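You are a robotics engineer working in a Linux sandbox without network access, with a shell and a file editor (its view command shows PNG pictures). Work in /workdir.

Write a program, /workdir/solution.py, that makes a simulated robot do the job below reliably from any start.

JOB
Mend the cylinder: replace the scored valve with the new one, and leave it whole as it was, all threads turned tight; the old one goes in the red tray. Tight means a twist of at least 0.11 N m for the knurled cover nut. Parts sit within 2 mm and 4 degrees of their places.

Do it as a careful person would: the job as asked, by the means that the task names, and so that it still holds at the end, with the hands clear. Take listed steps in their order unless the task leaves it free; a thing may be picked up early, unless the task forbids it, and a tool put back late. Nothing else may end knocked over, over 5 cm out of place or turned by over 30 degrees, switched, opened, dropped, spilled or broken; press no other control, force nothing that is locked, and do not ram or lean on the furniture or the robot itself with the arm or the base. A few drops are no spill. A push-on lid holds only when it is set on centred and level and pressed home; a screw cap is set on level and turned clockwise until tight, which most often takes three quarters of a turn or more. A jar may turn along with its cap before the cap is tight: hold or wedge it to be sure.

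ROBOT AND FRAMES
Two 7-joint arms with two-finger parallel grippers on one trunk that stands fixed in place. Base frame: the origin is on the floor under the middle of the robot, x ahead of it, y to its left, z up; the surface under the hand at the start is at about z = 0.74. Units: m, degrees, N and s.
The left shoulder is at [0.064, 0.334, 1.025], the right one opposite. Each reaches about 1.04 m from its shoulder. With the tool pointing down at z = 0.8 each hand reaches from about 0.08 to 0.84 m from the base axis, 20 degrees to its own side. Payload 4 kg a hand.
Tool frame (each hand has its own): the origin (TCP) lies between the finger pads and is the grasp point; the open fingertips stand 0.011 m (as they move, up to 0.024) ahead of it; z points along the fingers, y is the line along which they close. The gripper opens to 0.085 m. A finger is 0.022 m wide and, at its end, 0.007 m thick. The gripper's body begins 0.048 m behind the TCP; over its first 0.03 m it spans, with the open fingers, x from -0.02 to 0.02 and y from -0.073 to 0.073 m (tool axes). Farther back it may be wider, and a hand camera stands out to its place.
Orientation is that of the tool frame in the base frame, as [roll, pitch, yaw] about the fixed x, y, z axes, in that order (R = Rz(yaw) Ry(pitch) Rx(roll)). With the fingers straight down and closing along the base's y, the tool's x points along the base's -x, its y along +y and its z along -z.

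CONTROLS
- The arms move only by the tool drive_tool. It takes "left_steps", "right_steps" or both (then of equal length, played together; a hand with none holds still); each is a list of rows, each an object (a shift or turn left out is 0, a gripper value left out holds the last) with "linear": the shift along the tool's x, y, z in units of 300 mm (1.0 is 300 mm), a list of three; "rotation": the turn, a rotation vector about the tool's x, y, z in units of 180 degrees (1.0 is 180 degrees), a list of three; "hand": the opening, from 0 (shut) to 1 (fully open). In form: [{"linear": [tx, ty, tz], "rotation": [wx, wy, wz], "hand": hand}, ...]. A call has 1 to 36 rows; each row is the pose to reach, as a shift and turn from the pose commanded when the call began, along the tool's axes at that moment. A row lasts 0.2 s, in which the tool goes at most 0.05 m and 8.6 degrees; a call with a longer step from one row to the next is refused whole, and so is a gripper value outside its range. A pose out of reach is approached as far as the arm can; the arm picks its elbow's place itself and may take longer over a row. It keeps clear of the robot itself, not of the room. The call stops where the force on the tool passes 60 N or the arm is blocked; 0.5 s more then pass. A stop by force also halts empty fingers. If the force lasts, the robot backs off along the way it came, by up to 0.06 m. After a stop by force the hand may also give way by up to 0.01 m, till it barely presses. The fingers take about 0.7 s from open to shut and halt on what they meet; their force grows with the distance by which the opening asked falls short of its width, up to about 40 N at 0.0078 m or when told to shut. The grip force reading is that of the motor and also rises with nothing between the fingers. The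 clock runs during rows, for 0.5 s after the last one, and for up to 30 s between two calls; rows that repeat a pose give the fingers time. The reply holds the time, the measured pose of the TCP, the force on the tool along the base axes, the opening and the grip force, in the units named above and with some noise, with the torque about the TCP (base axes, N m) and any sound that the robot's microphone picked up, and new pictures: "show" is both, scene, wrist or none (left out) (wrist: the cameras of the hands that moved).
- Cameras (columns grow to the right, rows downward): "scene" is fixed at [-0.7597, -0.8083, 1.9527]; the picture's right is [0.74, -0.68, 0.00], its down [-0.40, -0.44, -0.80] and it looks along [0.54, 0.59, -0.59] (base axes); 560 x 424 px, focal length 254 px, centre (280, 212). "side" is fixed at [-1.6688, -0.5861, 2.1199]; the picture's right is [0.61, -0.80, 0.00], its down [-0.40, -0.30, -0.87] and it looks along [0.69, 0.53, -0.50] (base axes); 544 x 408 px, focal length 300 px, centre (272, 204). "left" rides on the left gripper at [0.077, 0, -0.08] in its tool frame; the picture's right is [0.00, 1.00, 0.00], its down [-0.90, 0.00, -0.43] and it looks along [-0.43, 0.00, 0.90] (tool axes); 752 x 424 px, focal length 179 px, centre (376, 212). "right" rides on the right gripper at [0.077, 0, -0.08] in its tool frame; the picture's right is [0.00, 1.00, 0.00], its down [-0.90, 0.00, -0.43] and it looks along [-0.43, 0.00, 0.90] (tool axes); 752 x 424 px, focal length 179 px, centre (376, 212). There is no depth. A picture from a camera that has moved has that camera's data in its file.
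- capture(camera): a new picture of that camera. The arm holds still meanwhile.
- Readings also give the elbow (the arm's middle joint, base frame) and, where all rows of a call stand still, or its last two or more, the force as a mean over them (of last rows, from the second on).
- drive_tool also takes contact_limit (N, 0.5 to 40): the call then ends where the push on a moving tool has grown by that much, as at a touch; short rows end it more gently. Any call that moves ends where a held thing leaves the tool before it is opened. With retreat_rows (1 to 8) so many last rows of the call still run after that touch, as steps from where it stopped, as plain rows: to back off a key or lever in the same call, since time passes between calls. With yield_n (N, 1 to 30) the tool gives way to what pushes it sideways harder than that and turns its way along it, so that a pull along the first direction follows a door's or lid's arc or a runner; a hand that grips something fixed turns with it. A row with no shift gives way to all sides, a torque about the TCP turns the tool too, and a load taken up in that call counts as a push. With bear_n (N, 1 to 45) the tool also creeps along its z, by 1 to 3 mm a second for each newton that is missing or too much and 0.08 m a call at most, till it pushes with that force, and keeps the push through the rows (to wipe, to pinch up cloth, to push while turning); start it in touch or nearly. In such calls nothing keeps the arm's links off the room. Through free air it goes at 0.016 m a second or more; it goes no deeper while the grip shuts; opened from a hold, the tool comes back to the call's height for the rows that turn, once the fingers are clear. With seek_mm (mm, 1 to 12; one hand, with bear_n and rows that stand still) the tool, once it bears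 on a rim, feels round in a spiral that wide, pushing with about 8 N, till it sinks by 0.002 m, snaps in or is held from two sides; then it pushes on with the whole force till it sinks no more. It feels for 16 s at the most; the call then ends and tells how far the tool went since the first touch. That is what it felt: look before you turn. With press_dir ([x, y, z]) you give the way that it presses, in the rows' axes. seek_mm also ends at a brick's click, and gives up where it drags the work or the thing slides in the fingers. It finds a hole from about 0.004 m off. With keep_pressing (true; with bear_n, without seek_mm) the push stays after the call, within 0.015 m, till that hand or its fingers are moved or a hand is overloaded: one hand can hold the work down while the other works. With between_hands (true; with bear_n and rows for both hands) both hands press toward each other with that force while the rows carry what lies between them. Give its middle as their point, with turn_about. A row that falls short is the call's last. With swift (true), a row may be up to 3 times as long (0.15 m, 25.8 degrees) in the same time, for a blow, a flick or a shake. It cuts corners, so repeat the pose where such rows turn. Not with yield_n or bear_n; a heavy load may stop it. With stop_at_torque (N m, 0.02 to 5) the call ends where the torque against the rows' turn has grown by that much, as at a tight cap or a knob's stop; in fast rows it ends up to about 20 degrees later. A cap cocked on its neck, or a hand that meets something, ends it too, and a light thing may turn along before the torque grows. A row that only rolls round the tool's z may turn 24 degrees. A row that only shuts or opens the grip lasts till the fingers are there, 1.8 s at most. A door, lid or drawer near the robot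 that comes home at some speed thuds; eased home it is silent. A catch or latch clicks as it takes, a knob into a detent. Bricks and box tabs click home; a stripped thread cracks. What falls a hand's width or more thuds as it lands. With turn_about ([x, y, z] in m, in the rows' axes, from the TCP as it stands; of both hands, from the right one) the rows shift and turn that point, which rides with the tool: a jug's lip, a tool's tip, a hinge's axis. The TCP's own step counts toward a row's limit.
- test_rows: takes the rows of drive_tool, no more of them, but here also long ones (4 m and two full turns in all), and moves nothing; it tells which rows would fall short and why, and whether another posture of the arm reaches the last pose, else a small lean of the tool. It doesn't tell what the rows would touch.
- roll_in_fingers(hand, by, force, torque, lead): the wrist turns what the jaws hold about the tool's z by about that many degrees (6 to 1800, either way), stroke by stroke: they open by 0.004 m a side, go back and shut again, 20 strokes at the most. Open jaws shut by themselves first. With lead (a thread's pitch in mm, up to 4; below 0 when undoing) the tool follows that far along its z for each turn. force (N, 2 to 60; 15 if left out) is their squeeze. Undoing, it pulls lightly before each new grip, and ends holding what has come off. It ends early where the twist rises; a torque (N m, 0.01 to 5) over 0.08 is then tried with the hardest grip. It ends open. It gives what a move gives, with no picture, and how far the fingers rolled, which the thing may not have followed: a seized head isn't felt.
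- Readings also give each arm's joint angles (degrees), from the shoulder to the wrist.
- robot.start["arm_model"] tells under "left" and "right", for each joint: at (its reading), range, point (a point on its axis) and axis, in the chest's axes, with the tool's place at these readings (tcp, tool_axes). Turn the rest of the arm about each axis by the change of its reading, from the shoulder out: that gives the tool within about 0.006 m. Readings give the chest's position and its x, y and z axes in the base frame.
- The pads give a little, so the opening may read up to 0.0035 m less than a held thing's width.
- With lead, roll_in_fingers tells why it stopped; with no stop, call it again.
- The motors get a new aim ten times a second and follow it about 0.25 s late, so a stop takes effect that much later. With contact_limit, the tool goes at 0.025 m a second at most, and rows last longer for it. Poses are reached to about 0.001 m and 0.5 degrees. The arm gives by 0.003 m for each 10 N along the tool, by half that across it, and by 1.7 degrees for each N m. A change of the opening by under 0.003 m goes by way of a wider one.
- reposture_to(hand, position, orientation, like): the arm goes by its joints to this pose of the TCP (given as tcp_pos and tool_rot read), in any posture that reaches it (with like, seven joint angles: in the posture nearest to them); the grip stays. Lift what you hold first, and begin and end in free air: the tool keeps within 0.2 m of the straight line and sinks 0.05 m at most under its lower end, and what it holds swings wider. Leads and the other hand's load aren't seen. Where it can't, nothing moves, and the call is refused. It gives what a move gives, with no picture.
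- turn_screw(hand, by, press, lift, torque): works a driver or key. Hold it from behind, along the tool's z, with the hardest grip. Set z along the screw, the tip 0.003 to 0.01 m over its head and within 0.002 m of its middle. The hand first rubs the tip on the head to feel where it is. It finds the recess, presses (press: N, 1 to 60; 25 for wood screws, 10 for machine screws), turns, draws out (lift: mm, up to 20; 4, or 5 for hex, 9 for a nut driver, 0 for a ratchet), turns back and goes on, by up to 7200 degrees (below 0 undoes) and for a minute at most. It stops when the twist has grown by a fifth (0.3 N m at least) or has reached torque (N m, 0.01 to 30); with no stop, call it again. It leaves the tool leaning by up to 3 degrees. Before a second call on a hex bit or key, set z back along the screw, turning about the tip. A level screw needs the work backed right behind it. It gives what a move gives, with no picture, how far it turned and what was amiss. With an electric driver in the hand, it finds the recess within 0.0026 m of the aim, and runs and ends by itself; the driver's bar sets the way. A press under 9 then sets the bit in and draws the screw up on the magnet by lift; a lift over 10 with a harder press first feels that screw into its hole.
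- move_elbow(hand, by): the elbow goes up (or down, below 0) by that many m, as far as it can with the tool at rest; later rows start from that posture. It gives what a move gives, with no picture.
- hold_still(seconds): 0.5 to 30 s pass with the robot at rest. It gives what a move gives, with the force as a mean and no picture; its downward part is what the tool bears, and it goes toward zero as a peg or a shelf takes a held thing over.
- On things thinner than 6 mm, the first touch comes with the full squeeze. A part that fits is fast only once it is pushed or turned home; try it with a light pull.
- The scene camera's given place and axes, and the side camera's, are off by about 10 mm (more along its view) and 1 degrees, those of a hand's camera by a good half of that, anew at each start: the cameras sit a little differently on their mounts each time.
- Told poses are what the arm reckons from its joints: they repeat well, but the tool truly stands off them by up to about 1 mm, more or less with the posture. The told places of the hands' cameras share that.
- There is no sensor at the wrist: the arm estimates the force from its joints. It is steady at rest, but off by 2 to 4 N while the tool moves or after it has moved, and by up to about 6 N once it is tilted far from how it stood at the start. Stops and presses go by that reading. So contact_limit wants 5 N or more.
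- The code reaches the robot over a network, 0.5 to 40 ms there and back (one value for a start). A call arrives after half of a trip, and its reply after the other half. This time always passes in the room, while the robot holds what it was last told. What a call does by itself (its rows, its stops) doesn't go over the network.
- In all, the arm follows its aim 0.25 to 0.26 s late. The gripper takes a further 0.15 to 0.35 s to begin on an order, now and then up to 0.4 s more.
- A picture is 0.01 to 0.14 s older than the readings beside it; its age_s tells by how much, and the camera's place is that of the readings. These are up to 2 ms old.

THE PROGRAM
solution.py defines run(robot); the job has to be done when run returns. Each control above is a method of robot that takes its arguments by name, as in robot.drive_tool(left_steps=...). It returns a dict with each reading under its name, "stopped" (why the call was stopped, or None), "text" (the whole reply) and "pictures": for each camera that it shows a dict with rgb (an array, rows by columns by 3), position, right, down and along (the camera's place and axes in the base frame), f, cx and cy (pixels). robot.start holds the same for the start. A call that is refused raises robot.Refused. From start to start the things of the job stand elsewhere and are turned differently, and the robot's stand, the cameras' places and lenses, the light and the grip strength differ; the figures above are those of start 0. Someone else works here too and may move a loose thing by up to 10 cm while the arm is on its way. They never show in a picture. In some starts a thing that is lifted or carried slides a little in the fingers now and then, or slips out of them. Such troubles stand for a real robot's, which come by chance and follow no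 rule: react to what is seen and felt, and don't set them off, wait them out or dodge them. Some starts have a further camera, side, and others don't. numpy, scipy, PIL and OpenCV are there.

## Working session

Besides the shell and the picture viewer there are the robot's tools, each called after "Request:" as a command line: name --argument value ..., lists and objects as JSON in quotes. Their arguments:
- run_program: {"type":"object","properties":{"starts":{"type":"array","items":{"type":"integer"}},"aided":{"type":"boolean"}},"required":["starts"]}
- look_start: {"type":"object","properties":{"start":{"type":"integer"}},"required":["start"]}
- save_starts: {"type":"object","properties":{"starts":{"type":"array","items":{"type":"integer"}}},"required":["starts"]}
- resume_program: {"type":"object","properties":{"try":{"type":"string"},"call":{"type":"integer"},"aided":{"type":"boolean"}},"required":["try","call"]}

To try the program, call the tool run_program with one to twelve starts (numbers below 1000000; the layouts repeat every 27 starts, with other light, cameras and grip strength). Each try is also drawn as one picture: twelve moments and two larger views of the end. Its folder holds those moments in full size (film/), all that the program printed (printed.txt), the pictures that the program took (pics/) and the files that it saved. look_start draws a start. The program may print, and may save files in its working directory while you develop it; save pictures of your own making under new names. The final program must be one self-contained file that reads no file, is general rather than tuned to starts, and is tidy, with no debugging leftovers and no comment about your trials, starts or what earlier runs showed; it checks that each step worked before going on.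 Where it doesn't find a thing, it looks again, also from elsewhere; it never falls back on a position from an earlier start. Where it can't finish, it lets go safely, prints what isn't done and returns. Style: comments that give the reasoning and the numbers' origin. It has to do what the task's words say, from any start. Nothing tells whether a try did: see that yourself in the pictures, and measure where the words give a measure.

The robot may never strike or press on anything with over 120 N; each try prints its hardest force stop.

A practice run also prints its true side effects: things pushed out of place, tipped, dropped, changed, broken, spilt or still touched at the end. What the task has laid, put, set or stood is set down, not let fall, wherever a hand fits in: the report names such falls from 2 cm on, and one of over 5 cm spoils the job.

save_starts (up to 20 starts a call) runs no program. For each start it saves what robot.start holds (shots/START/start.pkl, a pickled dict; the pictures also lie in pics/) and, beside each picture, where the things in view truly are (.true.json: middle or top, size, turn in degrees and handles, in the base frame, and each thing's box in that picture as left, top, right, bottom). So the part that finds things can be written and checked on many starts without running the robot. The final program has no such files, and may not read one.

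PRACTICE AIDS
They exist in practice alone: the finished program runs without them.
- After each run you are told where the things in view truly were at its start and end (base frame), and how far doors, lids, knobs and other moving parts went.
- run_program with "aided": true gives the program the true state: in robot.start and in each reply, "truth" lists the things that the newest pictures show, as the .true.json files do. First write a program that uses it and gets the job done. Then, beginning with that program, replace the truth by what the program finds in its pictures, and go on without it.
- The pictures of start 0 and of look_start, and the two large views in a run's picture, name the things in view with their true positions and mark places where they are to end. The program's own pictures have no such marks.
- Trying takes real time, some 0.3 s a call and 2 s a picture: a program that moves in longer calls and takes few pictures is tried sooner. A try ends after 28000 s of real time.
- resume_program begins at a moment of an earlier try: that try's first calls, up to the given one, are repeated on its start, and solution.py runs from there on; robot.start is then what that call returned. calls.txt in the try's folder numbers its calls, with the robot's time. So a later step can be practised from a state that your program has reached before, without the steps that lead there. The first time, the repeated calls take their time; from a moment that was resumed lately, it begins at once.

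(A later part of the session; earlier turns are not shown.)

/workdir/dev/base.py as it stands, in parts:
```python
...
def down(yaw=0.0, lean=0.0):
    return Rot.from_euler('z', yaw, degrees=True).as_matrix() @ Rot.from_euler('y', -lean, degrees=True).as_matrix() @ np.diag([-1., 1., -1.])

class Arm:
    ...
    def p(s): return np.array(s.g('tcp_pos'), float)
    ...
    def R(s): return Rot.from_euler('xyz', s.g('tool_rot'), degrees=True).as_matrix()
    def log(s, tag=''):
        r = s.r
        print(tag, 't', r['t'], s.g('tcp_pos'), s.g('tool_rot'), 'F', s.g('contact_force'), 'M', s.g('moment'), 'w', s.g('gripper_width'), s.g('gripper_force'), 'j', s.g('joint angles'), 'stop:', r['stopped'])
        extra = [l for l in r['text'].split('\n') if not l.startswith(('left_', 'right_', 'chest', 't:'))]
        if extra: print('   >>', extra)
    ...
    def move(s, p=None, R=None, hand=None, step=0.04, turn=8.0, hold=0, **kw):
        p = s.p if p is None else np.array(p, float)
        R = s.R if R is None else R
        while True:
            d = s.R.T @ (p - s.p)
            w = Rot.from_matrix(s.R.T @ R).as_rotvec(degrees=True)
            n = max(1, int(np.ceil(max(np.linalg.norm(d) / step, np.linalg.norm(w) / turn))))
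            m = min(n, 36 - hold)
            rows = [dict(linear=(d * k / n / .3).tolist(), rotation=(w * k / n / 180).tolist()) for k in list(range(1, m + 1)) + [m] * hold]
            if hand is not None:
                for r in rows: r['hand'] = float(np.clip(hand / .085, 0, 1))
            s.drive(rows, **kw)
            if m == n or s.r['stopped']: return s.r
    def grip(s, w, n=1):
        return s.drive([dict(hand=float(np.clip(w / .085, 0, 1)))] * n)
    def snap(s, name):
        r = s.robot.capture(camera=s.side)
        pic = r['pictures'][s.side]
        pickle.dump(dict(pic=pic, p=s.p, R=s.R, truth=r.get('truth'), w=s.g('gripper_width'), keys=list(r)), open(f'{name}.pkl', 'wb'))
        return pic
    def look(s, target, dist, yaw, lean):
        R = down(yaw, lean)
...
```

Request:
run_program --starts '[0]' --aided true

```text
start 0: the program ran to its end; ended at 33 s after 30 calls; force stops 0; side effects: none; picture: runs/003_start0/film.png
truly, at the start (base frame, m): new valve middle [0.555, -0.319, 0.75], turned -166.0 degrees; steam chest cover middle [0.55, -0.47, 0.847], turned -90.0 degrees; knurled cover nut middle [0.517, -0.428, 0.846], turned -90.0 degrees; knurled cover nut middle [0.584, -0.428, 0.846], turned -90.0 degrees; knurled cover nut middle [0.517, -0.511, 0.846], turned -90.0 degrees; knurled cover nut middle [0.584, -0.511, 0.846], turned -90.0 degrees; worn tray top [0.521, -0.608, 0.744], turned 180.0 degrees; red tray middle [0.521, -0.608, 0.751], turned 180.0 degrees; ashpan middle [0.531, -0.104, 0.766], turned -90.0 degrees
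truly, at the end (base frame, m): new valve middle [0.555, -0.319, 0.75], turned -166.0 degrees; steam chest cover middle [0.55, -0.47, 0.847], turned -90.0 degrees; knurled cover nut middle [0.517, -0.428, 0.846], turned -90.0 degrees; knurled cover nut middle [0.584, -0.428, 0.846], turned -90.0 degrees; knurled cover nut middle [0.517, -0.511, 0.846], turned -90.0 degrees; knurled cover nut middle [0.584, -0.511, 0.846], turned -90.0 degrees; worn tray top [0.521, -0.608, 0.744], turned 180.0 degrees; ashpan middle [0.531, -0.104, 0.766], turned -90.0 degrees; copper fire ring middle [0.683, -0.1, 0.752], turned -90.0 degrees; steam chest leaflet middle [0.824, -0.522, 0.873], turned -105.0 degrees; red tray middle [0.521, -0.608, 0.751], turned 180.0 degrees
.5541, -0.32, 0.7652] [-179.9, -0.2, -165.9] F [1.0, -0.4, -0.1] M [0.03, -0.08, -0.1] w 0.0853 0.0 j [-26.2, 56.5, -47.8, 95.0, -129.0, -53.0, -27.8] stop: None
   >> ["right joints allow a turn about the tool's z of: [180.0, -220.0]"]
 t 22.9 [0.555, -0.3181, 0.7693] [-179.9, 29.8, -165.9] F [0.8, 0.0, 0.5] M [0.11, 0.04, -0.02] w 0.0853 0.0 j [-37.2, 53.5, -48.2, 124.9, -54.6, -29.3, -95.4] stop: None
   >> ["right joints allow a turn about the tool's z of: [130.0, -360.0]"]
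 t 26.1 [0.5547, -0.3195, 0.9009] [179.9, 0.4, -166.2] F [-1.1, -0.6, -0.9] M [0.05, -0.28, 0.01] w 0.0853 0.1 j [-29.1, 44.0, -53.3, 88.5, -142.7, -66.3, -17.9] stop: None
   >> ["right joints allow a turn about the tool's z of: [180.0, -220.0]"]
 t 29.0 [0.5552, -0.3196, 0.8999] [-179.8, 0.2, 103.8] F [0.0, -0.7, -0.1] M [0.08, -0.11, -0.13] w 0.0853 0.0 j [-17.0, 36.9, -29.9, 88.3, -159.7, -60.5, -94.3] stop: None
   >> ["right joints allow a turn about the tool's z of: [90.0, -310.0]"]
 t 30.3 [0.5544, -0.3185, 0.7793] [-179.8, -0.2, 104.5] F [-0.2, 0.2, -0.2] M [-0.03, -0.17, 0.1] w 0.0853 0.0 j [-14.3, 47.1, -25.1, 95.0, -153.7, -44.1, -98.5] stop: None
   >> ["right joints allow a turn about the tool's z of: [90.0, -310.0]"]
 t 31.7 [0.5556, -0.319, 0.775] [179.6, 25.0, 103.5] F [1.0, -1.4, 0.3] M [0.27, 0.05, -0.01] w 0.0853 0.0 j [13.5, 46.7, -4.6, 99.0, -137.1, -44.2, -127.1] stop: None
   >> ["right joints allow a turn about the tool's z of: [70.0, -320.0]"]
 t 33.4 [0.5548, -0.3191, 0.9501] [-179.9, -0.1, 104.3] F [0.3, -0.5, 0.0] M [0.12, -0.07, -0.07] w 0.0853 0.1 j [-15.6, 32.8, -27.6, 83.9, -164.2, -67.3, -90.0] stop: None
   >> ["right joints allow a turn about the tool's z of: [90.0, -300.0]"]
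t: 33.4
left_tcp_pos: [0.4574, -0.0528, 1.1459]
left_tool_rot: [-179.9, 0.2, -179.9]
left_contact_force: [0.3, -1.5, -0.8]
left_moment: [0.12, 0.07, -0.06]
left_gripper_width: 0.0853
left_gripper_force: 0.1
left_joint angles: [48.8, 36.4, 14.6, 37.0, -9.0, 107.1, 140.3]
left_elbow: [0.229, 0.145, 1.363]
right_tcp_pos: [0.5548, -0.3191, 0.9501]
right_tool_rot: [-179.9, -0.1, 104.3]
right_contact_force: [0.3, -0.5, 0.0]
right_moment: [0.12, -0.07, -0.07]
right_gripper_width: 0.0853
right_gripper_force: 0.1
right_joint angles: [-15.6, 32.8, -27.6, 83.9, -164.2, -67.3, -90.0]
right_elbow: [0.2759, -0.3969, 1.38]
right joints allow a turn about the tool's z of: [90.0, -300.0]
chest position: [0.0, 0.0, 1.0249]
chest axes: [[1.0, -0.0001, 0.0], [0.0001, 1.0, 0.0], [0.0, 0.0, 1.0]]
```

```bash
cd /workdir; ls -R runs/003_start0 | head -70; cat runs/003_start0/printed.txt | cut -c1-260; cat runs/003_start0/calls.txt | head
```

```text
runs/003_start0:
calls.txt
card1.pkl
card2.pkl
cyl1.pkl
cyl2.pkl
cyl3.pkl
cyl4.pkl
film
film.png
pics
printed.txt
solution.py
v1.pkl
v2.pkl
v3.pkl
v4.pkl
v5.pkl
v6.pkl

runs/003_start0/film:
00_0s.png
01_5s.png
02_5s.png
03_10s.png
04_10s.png
05_16s.png
06_16s.png
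07_23s.png
08_23s.png
09_29s.png
10_29s.png
11_33s.png

runs/003_start0/pics:
000_left.json
000_left.png
000_right.json
000_right.png
000_scene.json
000_scene.png
000_side.json
000_side.png
002_right.json
002_right.png
004_right.json
004_right.png
006_right.json
006_right.png
009_right.json
009_right.png
011_right.json
011_right.png
015_right.json
015_right.png
019_right.json
019_right.png
021_right.json
021_right.png
024_right.json
024_right.png
027_right.json
027_right.png
032_right.json
032_right.png
034_right.json
034_right.png
[{'name': 'new valve', 'centre': [0.555, -0.319, 0.75], 'size': [0.043, 0.03, 0.02], 'yaw': -166.0, 'tilt': 0, 'foot_top_z': [0.74, 0.76]}, {'name': 'steam chest cover', 'centre': [0.55, -0.47, 0.847], 'size': [0.096, 0.08, 0.026], 'yaw': -90.0, 'tilt': 0, 'fo
 t 1.8 [0.6205, -0.5006, 1.02] [179.9, 19.6, 180.0] F [2.5, 0.2, 0.4] M [-0.05, 0.19, -0.14] w 0.0853 0.0 j [3.9, 29.4, 40.1, 81.4, -32.5, 60.9, -137.8] stop: None
   >> ["right joints allow a turn about the tool's z of: [50.0, -360.0]"]
 t 2.9 [0.6591, -0.4995, 0.9498] [-179.9, 20.5, -179.9] F [0.8, 0.2, 0.5] M [-0.16, 0.07, 0.02] w 0.0853 0.0 j [2.1, 36.9, 36.5, 82.3, -38.1, 52.6, -134.8] stop: None
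   >> ["right joints allow a turn about the tool's z of: [50.0, -360.0]"]
 t 4.1 [0.5505, -0.4698, 0.9511] [-179.8, 0.3, 179.9] F [0.6, -1.3, 0.2] M [0.27, -0.09, 0.13] w 0.0853 0.0 j [8.9, 35.5, 42.4, 82.8, -24.5, 70.8, -143.9] stop: None
   >> ["right joints allow a turn about the tool's z of: [60.0, -360.0]"]
 t 5.1 [0.549, -0.47, 0.8891] [179.8, -0.4, 179.9] F [-0.3, 0.5, 0.7] M [-0.14, -0.15, 0.08] w 0.0853 0.0 j [7.7, 39.9, 40.3, 87.7, -27.6, 63.2, -141.2] stop: None
   >> ["right joints allow a turn about the tool's z of: [60.0, -360.0]"]
 t 6.1 [0.6003, -0.4697, 0.8901] [-180.0, -0.4, 179.9] F [0.1, -0.2, -0.1] M [0.03, 0.01, 0.16] w 0.0853 0.1 j [6.0, 45.5, 39.6, 76.0, -29.0, 69.0, -144.6] stop: None
   >> ["right joints allow a turn about the tool's z of: [50.0, -360.0]"]
 t 7.8 [0.4302, -0.4706, 0.8888] [-179.9, 0.3, -179.9] F [0.6, -0.1, -0.2] M [0.01, -0.11, -0.01] w 0.0853 0.1 j [10.6, 27.1, 43.8, 111.1, -24.0, 50.9, -134.4] stop: None
   >> ["right joints allow a turn about the tool's z of: [70.0, -360.0]"]
 t 10.4 [0.4705, -0.4699, 0.8302] [179.9, 29.9, -179.9] F [1.1, 1.0, 1.7] M [-0.02, 0.15, -0.03] w 0.0853 0.1 j [-28.1, 27.6, 1.1, 134.4, -120.2, 16.9, -33.2] stop: None
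   >> ["right joints allow a turn about the tool's z of: [200.0, -230.0]"]
 t 13.6 [0.4495, -0.3202, 0.8893] [-180.0, 0.2, -179.8] F [0.3, -0.7, 0.0] M [0.31, -0.18, 0.06] w 0.0853 0.1 j [-38.2, 35.4, -58.8, 109.7, -143.1, -55.9, -37.6] stop: None
   >> ["right joints allow a turn about the tool's z of: [160.0, -250.0]"]
 t 15.6 [0.5551, -0.3203, 0.8014] [-179.8, 0.0, -166.5] F [-0.3, 0.0, 1.3] M [0.01, -0.31, 0.07] w 0.0853 0.0 j [-27.7, 53.5, -50.8, 94.0, -131.6, -56.8, -26.5] stop: None
   >> ["right joints allow a turn about the tool's z of: [180.0, -220.0]"]
 t 16.7 [0.5993, -0.3087, 0.7845] [179.9, 0.0, -165.9] F [0.6, -0.5, 1.1] M [0.09, 0.06, 0.18] w 0.0853 0.0 j [-23.5, 58.7, -49.5, 84.4, -131.4, -59.8, -23.3] stop: None
   >> ["right joints allow a turn about the tool's z of: [180.0, -210.0]"]
 t 18.4 [0.5563, -0.3188, 0.7846] [179.8, 0.1, -165.9] F [0.2, 0.1, 0.7] M [-0.03, -0.15, -0.02] w 0.0853 0.1 j [-27.1, 55.0, -49.5, 94.3, -130.6, -54.8, -26.6] stop: None
   >> ["right joints allow a turn about the tool's z of: [180.0, -220.0]"]
 t 19.9 [0.5541, -0.32, 0.7652] [-179.9, -0.2, -165.9] F [1.0, -0.4, -0.1] M [0.03, -0.08, -0.1] w 0.0853 0.0 j [-26.2, 56.5, -47.8, 95.0, -129.0, -53.0, -27.8] stop: None
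   >> ["right joints allow a turn about the tool's z of: [180.0, -220.0]"]
 t 22.9 [0.555, -0.3181, 0.7693] [-179.9, 29.8, -165.9] F [0.8, 0.0, 0.5] M [0.11, 0.04, -0.02] w 0.0853 0.0 j [-37.2, 53.5, -48.2, 124.9, -54.6, -29.3, -95.4] stop: None
   >> ["right joints allow a turn about the tool's z of: [130.0, -360.0]"]
 t 26.1 [0.5547, -0.3195, 0.9009] [179.9, 0.4, -166.2] F [-1.1, -0.6, -0.9] M [0.05, -0.28, 0.01] w 0.0853 0.1 j [-29.1, 44.0, -53.3, 88.5, -142.7, -66.3, -17.9] stop: None
   >> ["right joints allow a turn about the tool's z of: [180.0, -220.0]"]
 t 29.0 [0.5552, -0.3196, 0.8999] [-179.8, 0.2, 103.8] F [0.0, -0.7, -0.1] M [0.08, -0.11, -0.13] w 0.0853 0.0 j [-17.0, 36.9, -29.9, 88.3, -159.7, -60.5, -94.3] stop: None
   >> ["right joints allow a turn about the tool's z of: [90.0, -310.0]"]
 t 30.3 [0.5544, -0.3185, 0.7793] [-179.8, -0.2, 104.5] F [-0.2, 0.2, -0.2] M [-0.03, -0.17, 0.1] w 0.0853 0.0 j [-14.3, 47.1, -25.1, 95.0, -153.7, -44.1, -98.5] stop: None
   >> ["right joints allow a turn about the tool's z of: [90.0, -310.0]"]
 t 31.7 [0.5556, -0.319, 0.775] [179.6, 25.0, 103.5] F [1.0, -1.4, 0.3] M [0.27, 0.05, -0.01] w 0.0853 0.0 j [13.5, 46.7, -4.6, 99.0, -137.1, -44.2, -127.1] stop: None
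   >> ["right joints allow a turn about the tool's z of: [70.0, -320.0]"]
 t 33.4 [0.5548, -0.3191, 0.9501] [-179.9, -0.1, 104.3] F [0.3, -0.5, 0.0] M [0.12, -0.07, -0.07] w 0.0853 0.1 j [-15.6, 32.8, -27.6, 83.9, -164.2, -67.3, -90.0] stop: None
   >> ["right joints allow a turn about the tool's z of: [90.0, -300.0]"]
t: 33.4
left_tcp_pos: [0.4574, -0.0528, 1.1459]
left_tool_rot: [-179.9, 0.2, -179.9]
left_contact_force: [0.3, -1.5, -0.8]
left_moment: [0.12, 0.07, -0.06]
left_gripper_width: 0.0853
left_gripper_force: 0.1
left_joint angles: [48.8, 36.4, 14.6, 37.0, -9.0, 107.1, 140.3]
left_elbow: [0.229, 0.145, 1.363]
right_tcp_pos: [0.5548, -0.3191, 0.9501]
right_tool_rot: [-179.9, -0.1, 104.3]
right_contact_force: [0.3, -0.5, 0.0]
right_moment: [0.12, -0.07, -0.07]
right_gripper_width: 0.0853
right_gripper_force: 0.1
right_joint angles: [-15.6, 32.8, -27.6, 83.9, -164.2, -67.3, -90.0]
right_elbow: [0.2759, -0.3969, 1.38]
right joints allow a turn about the tool's z of: [90.0, -300.0]
chest position: [0.0, 0.0, 1.0249]
chest axes: [[1.0, -0.0001, 0.0], [0.0001, 1.0, 0.0], [0.0, 0.0, 1.0]]
1 1.8 s drive_tool
2 1.8 s capture
3 2.9 s drive_tool
4 3.0 s capture
5 4.1 s drive_tool
6 4.1 s capture
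7 5.1 s drive_tool
8 5.1 s capture
9 6.1 s drive_tool
10 6.1 s capture
```

```bash
cd /workdir; cat > dev/show.py <<'EOF'
import sys,pickle,cv2,numpy as np
# show.py out scale x0,y0,x1,y1 cols files...
out,sc,box,cols=sys.argv[1],float(sys.argv[2]),[int(v) for v in sys.argv[3].split(',')],int(sys.argv[4])
ims=[]
for f in sys.argv[5:]:
    im=pickle.load(open(f,'rb'))['pic']['rgb'][...,::-1] if f.endswith('pkl') else cv2.imread(f)
    im=cv2.resize(np.ascontiguousarray(im[box[1]:box[3],box[0]:box[2]]),None,fx=abs(sc),fy=abs(sc),interpolation=cv2.INTER_CUBIC)
    if sc<0: im=np.ascontiguousarray(im[::-1,::-1])
    cv2.putText(im,'/'.join(f.split('/')[1:])[-40:],(3,14),0,.45,(0,255,0),1)
    ims.append(im)
while len(ims)%cols: ims.append(ims[0]*0)
cv2.imwrite('pics/'+out,np.vstack([np.hstack(ims[i:i+cols]) for i in range(0,len(ims),cols)]))
EOF
R=runs/003_start0; python3 dev/show.py a.png -3 130,0,630,400 1 $R/card2.pkl;  python3 dev/show.py b.png 2 176,40,576,380 2 $R/cyl?.pkl; python3 dev/show.py c.png 3 276,100,476,330 3 $R/v?.pkl
```

```text
(no output)
```

View /workdir/pics/a.png

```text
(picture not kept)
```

View /workdir/pics/b.png

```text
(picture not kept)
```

View /workdir/pics/c.png

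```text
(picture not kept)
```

```bash
cd /workdir; ls . dev runs; cat > dev/e2.py <<'EOF'
def run(robot):
    a = Arm(robot)
    nut = np.array([.5165,-.4285])
    a.move([*nut,.90], down(0,0), hand=.03); a.log()
    a.move([*nut,.90], down(0,0)); a.log(); a.snap('n0')
    a.grip(0.016,4); a.log(); a.snap('n1')
    a.grip(0,4); a.log(); a.snap('n2')
    # touch the cover with shut fingers
    a.move([.55,-.44,.88], down(0,0), hand=0); a.log()
    a.move([.55,-.44,.845], down(0,0), step=.002, contact_limit=5); a.log('touch0')
    a.r = robot.hold_still(seconds=.5); a.log()
    a.move([.55,-.44,.88], down(0,0)); a.grip(.016,4); a.log()
    a.move([.55,-.44,.845], down(0,0), step=.002, contact_limit=5); a.log('touch16')
    a.r = robot.hold_still(seconds=.5); a.log()
    z = a.p[2]
    a.move([.55,-.44,.89], down(0,0), hand=.03)
    a.move([*nut,.89], down(0,0)); a.log()
    a.move([*nut,z+.003], down(0,0), step=.005, contact_limit=8); a.log(); a.snap('n3')
    a.r = robot.roll_in_fingers(hand='right', by=-360, force=40, lead=-1.0); a.log('roll'); a.snap('n4')
    print(a.r.get('truth'))
    a.r = robot.roll_in_fingers(hand='right', by=-720, force=15, lead=-1.0); a.log('roll'); a.snap('n5')
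    print(a.r.keys())
    a.r = robot.roll_in_fingers(hand='right', by=-1800, force=15, lead=-1.0); a.log('roll'); a.snap('n6')
EOF
cat dev/base.py dev/e2.py > solution.py
```

```text
.:
dev
pics
runs
shots
solution.py
start0

dev:
base.py
e1.py
show.py

runs:
003_start0
```

Request:
run_program --starts '[0]' --aided true

```text
start 0: the program ran to its end; ended at 25 s after 24 calls; force stops 0; side effects: none; picture: runs/004_start0/film.png
truly, at the start (base frame, m): new valve middle [0.555, -0.319, 0.75], turned -166.0 degrees; steam chest cover middle [0.55, -0.47, 0.847], turned -90.0 degrees; knurled cover nut middle [0.517, -0.428, 0.846], turned -90.0 degrees; knurled cover nut middle [0.584, -0.428, 0.846], turned -90.0 degrees; knurled cover nut middle [0.517, -0.511, 0.846], turned -90.0 degrees; knurled cover nut middle [0.584, -0.511, 0.846], turned -90.0 degrees; worn tray top [0.521, -0.608, 0.744], turned 180.0 degrees; red tray middle [0.521, -0.608, 0.751], turned 180.0 degrees; ashpan middle [0.531, -0.104, 0.766], turned -90.0 degrees
truly, at the end (base frame, m): new valve middle [0.555, -0.319, 0.75], turned -166.0 degrees; steam chest cover middle [0.55, -0.47, 0.847], turned -90.0 degrees; knurled cover nut middle [0.517, -0.428, 0.846], turned -90.0 degrees; knurled cover nut middle [0.584, -0.428, 0.846], turned -90.0 degrees; knurled cover nut middle [0.517, -0.511, 0.846], turned -90.0 degrees; knurled cover nut middle [0.584, -0.511, 0.846], turned -90.0 degrees; worn tray top [0.521, -0.608, 0.744], turned 180.0 degrees; red tray middle [0.521, -0.608, 0.751], turned 180.0 degrees; steam chest leaflet middle [0.824, -0.522, 0.873], turned -105.0 degrees; ashpan middle [0.531, -0.104, 0.766], turned -90.0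 degrees; copper fire ring middle [0.683, -0.1, 0.752], turned -90.0 degrees
 0, 'foot_top_z': [0.74, 0.76]}, {'name': 'steam chest cover', 'centre': [0.55, -0.47, 0.847], 'size': [0.096, 0.08, 0.026], 'yaw': -90.0, 'tilt': 0, 'foot_top_z': [0.834, 0.86]}, {'name': 'knurled cover nut', 'centre': [0.517, -0.428, 0.846], 'size': [0.016, 0.016, 0.012], 'yaw': -90.0, 'tilt': 0, 'foot_top_z': [0.84, 0.852]}, {'name': 'knurled cover nut', 'centre': [0.584, -0.428, 0.846], 'size': [0.016, 0.016, 0.012], 'yaw': -90.0, 'tilt': 0, 'foot_top_z': [0.84, 0.852]}, {'name': 'knurled cover nut', 'centre': [0.517, -0.511, 0.846], 'size': [0.016, 0.016, 0.012], 'yaw': -90.0, 'tilt': 0, 'foot_top_z': [0.84, 0.852]}, {'name': 'knurled cover nut', 'centre': [0.584, -0.511, 0.846], 'size': [0.016, 0.016, 0.012], 'yaw': -90.0, 'tilt': 0, 'foot_top_z': [0.84, 0.852]}, {'name': 'worn tray', 'top': [0.521, -0.608, 0.744], 'size': [0.114, 0.094], 'yaw': 180.0}, {'name': 'red tray', 'centre': [0.521, -0.608, 0.751], 'size': [0.12, 0.1, 0.022], 'yaw': 180.0, 'tilt': 0, 'foot_top_z': [0.74, 0.762]}, {'name': 'steam chest leaflet', 'centre': [0.824, -0.522, 0.873], 'size': [0.42, 0.193, 0.265], 'yaw': -105.0, 'tilt': 0, 'foot_top_z': [0.74, 1.005]}, {'name': 'ashpan', 'centre': [0.531, -0.104, 0.766], 'size': [0.158, 0.122, 0.052], 'yaw': -90.0, 'tilt': 0, 'foot_top_z': [0.74, 0.792]}, {'name': 'copper fire ring', 'centre': [0.683, -0.1, 0.752], 'size': [0.166, 0.122, 0.024], 'yaw': -90.0, 'tilt': 0, 'foot_top_z': [0.74, 0.764]}]
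roll t 23.1 [0.5167, -0.4287, 0.8813] [179.9, 0.1, -179.9] F [-0.4, -0.5, 0.1] M [-0.02, -0.22, 0.0] w 0.0 31.8 j [12.6, 35.0, 38.8, 97.7, -25.8, 56.4, -144.3] stop: the jaws are shut, and hold nothing
   >> ['fingers rolled: 0.0', 'strokes: 0', 'stopped: the jaws are shut, and hold nothing']
dict_keys(['stopped', 'text', 't', 'left_tcp_pos', 'left_tool_rot', 'left_contact_force', 'left_mean force', 'left_moment', 'left_gripper_width', 'left_gripper_force', 'left_joint angles', 'left_elbow', 'right_tcp_pos', 'right_tool_rot', 'right_contact_force', 'right_mean force', 'right_moment', 'right_gripper_width', 'right_gripper_force', 'right_joint angles', 'right_elbow', 'chest position', 'chest axes', 'fingers rolled', 'strokes', 'truth', 'pictures'])
roll t 25.2 [0.5167, -0.4286, 0.8813] [179.9, 0.1, -179.9] F [-0.6, -0.3, 0.2] M [-0.04, -0.23, 0.02] w 0.0 32.4 j [12.6, 35.0, 38.8, 97.7, -25.8, 56.4, -144.3] stop: the jaws are shut, and hold nothing
   >> ['fingers rolled: 0.0', 'strokes: 0', 'stopped: the jaws are shut, and hold nothing']
```

```bash
cd /workdir; grep -v "joints allow\|'name'" runs/004_start0/printed.txt | cut -c1-300; R=runs/004_start0;  python3 dev/show.py c.png 3 276,130,476,360 3 $R/n[0-2].pkl
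```

```text
 t 1.8 [0.5164, -0.4295, 0.8992] [-180.0, -0.3, -179.9] F [1.8, -0.1, -0.5] M [-0.02, 0.1, -0.04] w 0.0303 0.0 j [13.0, 33.8, 39.3, 95.9, -24.0, 59.4, -145.7] stop: None
 t 2.5 [0.5159, -0.4275, 0.9003] [-179.8, 0.2, -179.9] F [0.2, -0.5, -0.1] M [-0.08, -0.22, -0.01] w 0.0303 0.0 j [13.6, 33.3, 39.5, 96.6, -23.9, 58.6, -146.0] stop: None
 t 4.3 [0.5159, -0.4276, 0.9011] [-179.7, 0.2, -179.9] F [0.1, -0.4, -0.3] M [-0.12, -0.2, 0.03] w 0.0156 0.0 j [13.6, 33.2, 39.5, 96.6, -23.9, 58.6, -146.0] stop: None
 t 6.0 [0.5159, -0.4276, 0.9011] [-179.7, 0.2, -179.9] F [0.0, -0.5, -0.5] M [-0.1, -0.17, 0.06] w 0.0 32.2 j [13.6, 33.2, 39.5, 96.6, -23.9, 58.6, -146.0] stop: None
 t 7.0 [0.5507, -0.4404, 0.8792] [179.9, -0.2, -179.9] F [0.4, 0.4, 0.5] M [-0.08, 0.05, 0.17] w 0.0 31.5 j [10.0, 39.2, 37.8, 89.9, -26.5, 60.2, -144.9] stop: None
touch0 t 9.7 [0.5498, -0.4398, 0.8639] [180.0, 0.0, -179.9] F [-0.9, -0.4, 1.7] M [0.21, -0.14, 0.02] w 0.0 30.2 j [9.7, 40.3, 37.2, 91.3, -27.5, 57.8, -144.1] stop: stopped in row 11 (right hand): the force on the tool changed by as much as was asked; the commanded pose now lies on the row's line, 
 t 10.7 [0.5499, -0.4399, 0.8639] [180.0, 0.0, -179.9] F [-0.9, -0.5, 1.4] M [0.22, -0.14, 0.04] w 0.0 32.2 j [9.7, 40.3, 37.2, 91.3, -27.5, 57.8, -144.1] stop: None
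 t 13.2 [0.5499, -0.4398, 0.8796] [-180.0, 0.0, 179.6] F [-0.2, -0.2, 0.7] M [0.09, -0.22, 0.16] w 0.016 0.1 j [10.2, 39.1, 38.0, 90.3, -26.7, 60.0, -145.2] stop: None
touch16 t 14.4 [0.55, -0.4398, 0.8783] [-180.0, 0.0, 179.6] F [0.1, 0.3, 1.6] M [0.04, -0.09, 0.02] w 0.016 0.0 j [10.2, 39.2, 38.0, 90.4, -26.7, 59.8, -145.2] stop: stopped in row 3 (right hand): the force on the tool changed by as much as was asked; the commanded pose now lies on the row's line, a
 t 15.4 [0.5502, -0.4399, 0.8784] [-180.0, 0.0, 179.6] F [0.0, 0.2, 1.5] M [0.03, -0.18, 0.03] w 0.016 0.0 j [10.2, 39.2, 38.0, 90.4, -26.8, 59.8, -145.1] stop: None
 t 17.4 [0.5169, -0.4284, 0.8902] [179.9, 0.3, -179.9] F [0.0, -0.4, 1.4] M [0.0, -0.26, 0.13] w 0.0299 0.1 j [13.0, 34.2, 39.2, 97.2, -25.2, 57.4, -144.8] stop: None
 t 18.4 [0.5167, -0.4286, 0.8813] [179.9, 0.1, -179.9] F [-0.2, -0.1, 0.9] M [-0.11, -0.09, 0.05] w 0.0299 0.1 j [12.6, 35.1, 38.8, 97.7, -25.8, 56.4, -144.3] stop: None
roll t 21.0 [0.5167, -0.4286, 0.8813] [179.9, 0.1, -179.9] F [-0.5, -0.3, 0.2] M [-0.07, -0.24, -0.01] w 0.0 32.4 j [12.6, 35.0, 38.8, 97.7, -25.8, 56.4, -144.3] stop: the jaws are shut, and hold nothing
   >> ['fingers rolled: 0.0', 'strokes: 0', 'stopped: the jaws are shut, and hold nothing']
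roll t 23.1 [0.5167, -0.4287, 0.8813] [179.9, 0.1, -179.9] F [-0.4, -0.5, 0.1] M [-0.02, -0.22, 0.0] w 0.0 31.8 j [12.6, 35.0, 38.8, 97.7, -25.8, 56.4, -144.3] stop: the jaws are shut, and hold nothing
   >> ['fingers rolled: 0.0', 'strokes: 0', 'stopped: the jaws are shut, and hold nothing']
dict_keys(['stopped', 'text', 't', 'left_tcp_pos', 'left_tool_rot', 'left_contact_force', 'left_mean force', 'left_moment', 'left_gripper_width', 'left_gripper_force', 'left_joint angles', 'left_elbow', 'right_tcp_pos', 'right_tool_rot', 'right_contact_force', 'right_mean force', 'right_moment', 'ri
roll t 25.2 [0.5167, -0.4286, 0.8813] [179.9, 0.1, -179.9] F [-0.6, -0.3, 0.2] M [-0.04, -0.23, 0.02] w 0.0 32.4 j [12.6, 35.0, 38.8, 97.7, -25.8, 56.4, -144.3] stop: the jaws are shut, and hold nothing
   >> ['fingers rolled: 0.0', 'strokes: 0', 'stopped: the jaws are shut, and hold nothing']
```

View /workdir/pics/c.png

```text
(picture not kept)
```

```bash
cd /workdir; grep touch0 runs/004_start0/printed.txt | cut -c180-; python3 - <<'EOF'
s=open('dev/base.py').read()
s=s.replace("        s.n = 0\n","        s.sync()\n    def sync(s):\n        s.cp, s.cR = s.p, s.R\n    def call(s, name, **kw):\n        s.r = getattr(s.robot, name)(**kw); s.log(name)\n        if name != 'hold_still': s.sync()\n    def truth(s, *names):\n        r = s.robot.capture(camera=s.side)\n        for t in r.get('truth') or []:\n            if any(n in t['name'] for n in names): print('   T', t['name'], t.get('centre'), t.get('yaw'), t.get('tilt'))\n")
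s=s.replace("p = s.p if p is None","p = s.cp if p is None").replace("R = s.R if R is None","R = s.cR if R is None").replace("d = s.R.T @ (p - s.p)","d = s.cR.T @ (p - s.cp)").replace("Rot.from_matrix(s.R.T @ R)","Rot.from_matrix(s.cR.T @ R)")
s=s.replace("            if m == n or","            s.cp, s.cR = s.cp + s.cR @ d * m / n, s.cR @ Rot.from_rotvec(w * m / n, degrees=True).as_matrix()\n            if s.r['stopped']: s.sync()\n            if m == n or")
s=s.replace("('left_', 'right_', 'chest', 't:')","('left', 'right', 'chest', 't:', 'stopped')")
s=s.replace("        return pic\n","        for t in r.get('truth') or []:\n            if any(n in t['name'] for n in names): print('   T', t['name'], t.get('centre'), t.get('yaw'), t.get('tilt'))\n        return pic\n").replace("def snap(s, name)","def snap(s, name, *names)")
open('dev/base.py','w').write(s)
EOF
cat > dev/e2.py <<'EOF'
def run(robot):
    a = Arm(robot)
    nut = np.array([.5165,-.4285])
    a.move([*nut,.90], down(0,0), hand=.03); a.log()
    for i in range(3): a.call('hold_still', seconds=.5)
    a.move([*nut,.8655], down(0,0), step=.005, contact_limit=10); a.log(); a.snap('n3')
    for i in range(2): a.call('hold_still', seconds=.5)
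    a.call('roll_in_fingers', hand='right', by=-360, force=40, lead=-1.0); a.snap('n4', 'nut')
    a.call('roll_in_fingers', hand='right', by=-720, force=15, lead=-1.0); a.snap('n5', 'nut')
    a.call('roll_in_fingers', hand='right', by=-1800, force=15, lead=-1.0); a.snap('n6', 'nut')
EOF
cat dev/base.py dev/e2.py > solution.py
```

```text
w 11 (right hand): the force on the tool changed by as much as was asked; the commanded pose now lies on the row's line, as far along as the tool got
```

Request:
run_program --starts '[0]' --aided true

```text
start 0: the program ran to its end; ended at 165 s after 14 calls; force stops 0; side effects: none; picture: runs/005_start0/film.png
truly, at the start (base frame, m): new valve middle [0.555, -0.319, 0.75], turned -166.0 degrees; steam chest cover middle [0.55, -0.47, 0.847], turned -90.0 degrees; knurled cover nut middle [0.517, -0.428, 0.846], turned -90.0 degrees; knurled cover nut middle [0.584, -0.428, 0.846], turned -90.0 degrees; knurled cover nut middle [0.517, -0.511, 0.846], turned -90.0 degrees; knurled cover nut middle [0.584, -0.511, 0.846], turned -90.0 degrees; worn tray top [0.521, -0.608, 0.744], turned 180.0 degrees; red tray middle [0.521, -0.608, 0.751], turned 180.0 degrees; ashpan middle [0.531, -0.104, 0.766], turned -90.0 degrees
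truly, at the end (base frame, m): new valve middle [0.555, -0.319, 0.75], turned -166.0 degrees; steam chest cover middle [0.55, -0.47, 0.847], turned -90.0 degrees; knurled cover nut middle [0.517, -0.428, 0.851], turned -75.0 degrees; knurled cover nut middle [0.584, -0.428, 0.846], turned -90.0 degrees; knurled cover nut middle [0.517, -0.511, 0.846], turned -90.0 degrees; knurled cover nut middle [0.584, -0.511, 0.846], turned -90.0 degrees; worn tray top [0.521, -0.608, 0.744], turned 180.0 degrees; red tray middle [0.521, -0.608, 0.751], turned 180.0 degrees; steam chest leaflet middle [0.824, -0.522, 0.873], turned -105.0 degrees; ashpan middle [0.531, -0.104, 0.766], turned -90.0 degrees; copper fire ring middle [0.683, -0.1, 0.752], turned -90.0 degrees
.1, -0.5] M [-0.02, 0.1, -0.04] w 0.0303 0.0 j [13.0, 33.8, 39.3, 95.9, -24.0, 59.4, -145.7] stop: None
hold_still t 2.8 [0.516, -0.4291, 0.8998] [-180.0, -0.1, -179.9] F [0.7, 0.0, -0.1] M [-0.08, -0.07, 0.0] w 0.0303 0.0 j [13.0, 33.6, 39.3, 96.1, -24.1, 59.2, -145.6] stop: None
hold_still t 3.8 [0.516, -0.4291, 0.8998] [-180.0, -0.1, -179.9] F [0.7, 0.0, -0.2] M [-0.08, -0.09, 0.0] w 0.0303 0.0 j [13.0, 33.6, 39.3, 96.1, -24.1, 59.2, -145.6] stop: None
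hold_still t 4.9 [0.516, -0.4291, 0.8998] [-180.0, -0.1, -179.9] F [0.4, 0.0, -0.3] M [-0.04, -0.11, 0.02] w 0.0303 0.0 j [13.0, 33.6, 39.3, 96.1, -24.1, 59.2, -145.6] stop: None
 t 6.8 [0.5159, -0.4289, 0.8648] [179.9, -0.2, -179.9] F [0.1, 0.6, 1.2] M [-0.18, -0.13, 0.05] w 0.0303 0.0 j [11.9, 36.5, 37.7, 98.6, -26.6, 54.3, -143.6] stop: None
hold_still t 7.9 [0.516, -0.4288, 0.8652] [-180.0, -0.1, -179.9] F [0.5, 0.9, 0.6] M [-0.21, -0.04, 0.1] w 0.0303 0.0 j [12.0, 36.4, 37.7, 98.6, -26.6, 54.3, -143.6] stop: None
hold_still t 8.9 [0.516, -0.4288, 0.8652] [-180.0, -0.1, -179.9] F [0.3, 0.7, 0.9] M [-0.17, -0.08, 0.07] w 0.0303 0.1 j [12.0, 36.4, 37.7, 98.6, -26.6, 54.3, -143.6] stop: None
roll_in_fingers t 37.1 [0.5171, -0.4279, 0.8665] [-179.9, 0.2, -0.4] F [0.3, -0.4, -0.4] M [0.06, -0.16, -0.03] w 0.0248 0.0 j [-16.9, 33.2, -7.0, 97.1, 4.9, 50.2, 7.6] stop: None
   >> ['fingers rolled: -360.0', 'strokes: 3']
   T knurled cover nut [0.517, -0.428, 0.847] -91.0 0
   T knurled cover nut [0.584, -0.428, 0.846] -90.0 0
   T knurled cover nut [0.517, -0.511, 0.846] -90.0 0
   T knurled cover nut [0.584, -0.511, 0.846] -90.0 0
roll_in_fingers t 96.3 [0.5175, -0.4276, 0.8686] [-179.6, 0.1, 179.6] F [-0.5, -1.1, 0.8] M [0.25, -0.17, -0.02] w 0.0248 0.0 j [-43.5, 44.0, -52.7, 96.3, 40.0, 60.2, 157.1] stop: None
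   >> ['fingers rolled: -720.0', 'strokes: 5']
   T knurled cover nut [0.517, -0.428, 0.849] -92.0 0
   T knurled cover nut [0.584, -0.428, 0.846] -90.0 0
   T knurled cover nut [0.517, -0.511, 0.846] -90.0 0
   T knurled cover nut [0.584, -0.511, 0.846] -90.0 0
roll_in_fingers t 164.8 [0.5165, -0.4276, 0.8718] [-179.6, 0.4, -160.6] F [0.5, -1.6, 0.3] M [0.13, 0.07, 0.03] w 0.0248 0.2 j [-46.8, 46.8, -59.7, 96.5, 45.2, 63.3, 172.8] stop: None
   >> ['fingers rolled: -740.0', 'strokes: 5']
   T knurled cover nut [0.517, -0.428, 0.851] -75.0 0
   T knurled cover nut [0.584, -0.428, 0.846] -90.0 0
   T knurled cover nut [0.517, -0.511, 0.846] -90.0 0
   T knurled cover nut [0.584, -0.511, 0.846] -90.0 0
```

```bash
cd /workdir; cat runs/005_start0/calls.txt | tail -4; cat > dev/e3.py <<'EOF'
def run(robot):
    a = Arm(robot)
    for i in range(6):
        a.call('roll_in_fingers', hand='right', by=-720, force=15, lead=-1.0); a.snap(f'n{i}', 'nut')
        if a.r['stopped']: break
    print(a.r['text'])
    a.move(a.cp+[0,0,.02], step=.004, contact_limit=10); a.log(); a.snap('up','nut')
EOF
cat dev/base.py dev/e3.py > solution.py
```

```text
11 96.3 s roll_in_fingers
12 96.3 s capture
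13 164.8 s roll_in_fingers
14 164.8 s capture
```

Request:
resume_program --try "005_start0" --call 14 --aided true

```text
start 0: the program ran to its end; ended at 201 s after 4 calls; force stops 0; side effects: chest nut a is still touched; picture: runs/006_start0/film.png
truly, at the start (base frame, m): new valve middle [0.555, -0.319, 0.75], turned -166.0 degrees; steam chest cover middle [0.55, -0.47, 0.847], turned -90.0 degrees; knurled cover nut middle [0.517, -0.428, 0.846], turned -90.0 degrees; knurled cover nut middle [0.584, -0.428, 0.846], turned -90.0 degrees; knurled cover nut middle [0.517, -0.511, 0.846], turned -90.0 degrees; knurled cover nut middle [0.584, -0.511, 0.846], turned -90.0 degrees; worn tray top [0.521, -0.608, 0.744], turned 180.0 degrees; red tray middle [0.521, -0.608, 0.751], turned 180.0 degrees; ashpan middle [0.531, -0.104, 0.766], turned -90.0 degrees
truly, at the end (base frame, m): new valve middle [0.555, -0.319, 0.75], turned -166.0 degrees; steam chest cover middle [0.55, -0.47, 0.847], turned -90.0 degrees; knurled cover nut middle [0.517, -0.429, 0.877], turned -79.0 degrees; knurled cover nut middle [0.584, -0.428, 0.846], turned -90.0 degrees; knurled cover nut middle [0.517, -0.511, 0.846], turned -90.0 degrees; knurled cover nut middle [0.584, -0.511, 0.846], turned -90.0 degrees; worn tray top [0.521, -0.608, 0.744], turned 180.0 degrees; red tray middle [0.521, -0.608, 0.751], turned 180.0 degrees; steam chest leaflet middle [0.824, -0.522, 0.873], turned -105.0 degrees; ashpan middle [0.531, -0.104, 0.766], turned -90.0 degrees; copper fire ring middle [0.683, -0.1, 0.752], turned -90.0 degrees
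roll_in_fingers t 199.6 [0.5169, -0.4277, 0.8776] [-179.9, 0.4, -160.9] F [-0.2, -0.9, -1.6] M [0.09, -0.21, 0.07] w 0.016 39.8 j [-49.0, 49.8, -65.9, 95.7, 48.9, 67.6, 169.7] stop: it has come off its thread and is still held
   >> ['fingers rolled: -360.0', 'strokes: 3']
   T knurled cover nut [0.517, -0.428, 0.857] -79.0 0
   T knurled cover nut [0.584, -0.428, 0.846] -90.0 0
   T knurled cover nut [0.517, -0.511, 0.846] -90.0 0
   T knurled cover nut [0.584, -0.511, 0.846] -90.0 0
t: 199.6
left_tcp_pos: [0.4575, -0.0526, 1.1457]
left_tool_rot: [-179.9, 0.2, -179.9]
left_contact_force: [2.0, -0.7, 2.2]
left_moment: [0.16, 0.33, 0.09]
left_gripper_width: 0.0853
left_gripper_force: 0.0
left_joint angles: [48.7, 36.4, 14.4, 37.0, -8.9, 107.1, 140.2]
left_elbow: [0.2299, 0.1447, 1.363]
right_tcp_pos: [0.5169, -0.4277, 0.8776]
right_tool_rot: [-179.9, 0.4, -160.9]
right_contact_force: [-0.2, -0.9, -1.6]
right_moment: [0.09, -0.21, 0.07]
right_gripper_width: 0.016
right_gripper_force: 39.8
right_joint angles: [-49.0, 49.8, -65.9, 95.7, 48.9, 67.6, 169.7]
right_elbow: [0.261, -0.5759, 1.3009]
chest position: [0.0, 0.0, 1.0249]
chest axes: [[1.0, 0.0, 0.0], [0.0, 1.0, 0.0], [0.0, 0.0, 1.0]]
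fingers rolled: -360.0
strokes: 3
stopped: it has come off its thread and is still held
 t 201.3 [0.5176, -0.428, 0.8981] [-179.9, 0.5, -160.9] F [1.1, 0.1, -0.6] M [-0.03, -0.07, 0.07] w 0.016 39.6 j [-49.5, 48.3, -67.2, 94.1, 47.1, 69.9, 171.1] stop: None
   T knurled cover nut [0.517, -0.429, 0.877] -79.0 0
   T knurled cover nut [0.584, -0.428, 0.846] -90.0 0
   T knurled cover nut [0.517, -0.511, 0.846] -90.0 0
   T knurled cover nut [0.584, -0.511, 0.846] -90.0 0
```

```bash
cd /workdir; R=$(ls -d runs/* | tail -1); echo $R; grep -v "0.846\]" $R/printed.txt | cut -c1-330
```

```text
runs/006_start0
roll_in_fingers t 199.6 [0.5169, -0.4277, 0.8776] [-179.9, 0.4, -160.9] F [-0.2, -0.9, -1.6] M [0.09, -0.21, 0.07] w 0.016 39.8 j [-49.0, 49.8, -65.9, 95.7, 48.9, 67.6, 169.7] stop: it has come off its thread and is still held
   >> ['fingers rolled: -360.0', 'strokes: 3']
   T knurled cover nut [0.517, -0.428, 0.857] -79.0 0
t: 199.6
left_tcp_pos: [0.4575, -0.0526, 1.1457]
left_tool_rot: [-179.9, 0.2, -179.9]
left_contact_force: [2.0, -0.7, 2.2]
left_moment: [0.16, 0.33, 0.09]
left_gripper_width: 0.0853
left_gripper_force: 0.0
left_joint angles: [48.7, 36.4, 14.4, 37.0, -8.9, 107.1, 140.2]
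left_elbow: [0.2299, 0.1447, 1.363]
right_tcp_pos: [0.5169, -0.4277, 0.8776]
right_tool_rot: [-179.9, 0.4, -160.9]
right_contact_force: [-0.2, -0.9, -1.6]
right_moment: [0.09, -0.21, 0.07]
right_gripper_width: 0.016
right_gripper_force: 39.8
right_joint angles: [-49.0, 49.8, -65.9, 95.7, 48.9, 67.6, 169.7]
right_elbow: [0.261, -0.5759, 1.3009]
chest position: [0.0, 0.0, 1.0249]
chest axes: [[1.0, 0.0, 0.0], [0.0, 1.0, 0.0], [0.0, 0.0, 1.0]]
fingers rolled: -360.0
strokes: 3
stopped: it has come off its thread and is still held
 t 201.3 [0.5176, -0.428, 0.8981] [-179.9, 0.5, -160.9] F [1.1, 0.1, -0.6] M [-0.03, -0.07, 0.07] w 0.016 39.6 j [-49.5, 48.3, -67.2, 94.1, 47.1, 69.9, 171.1] stop: None
   T knurled cover nut [0.517, -0.429, 0.877] -79.0 0
```

```bash
cd /workdir; cat runs/006_start0/calls.txt | tail -5; R=runs/006_start0;  python3 dev/show.py c.png 4 276,150,476,350 2 runs/005_start0/n3.pkl runs/005_start0/n6.pkl $R/n0.pkl $R/up.pkl
```

```text
14 164.8 s capture
15 199.6 s roll_in_fingers
16 199.6 s capture
17 201.3 s drive_tool
18 201.4 s capture
```

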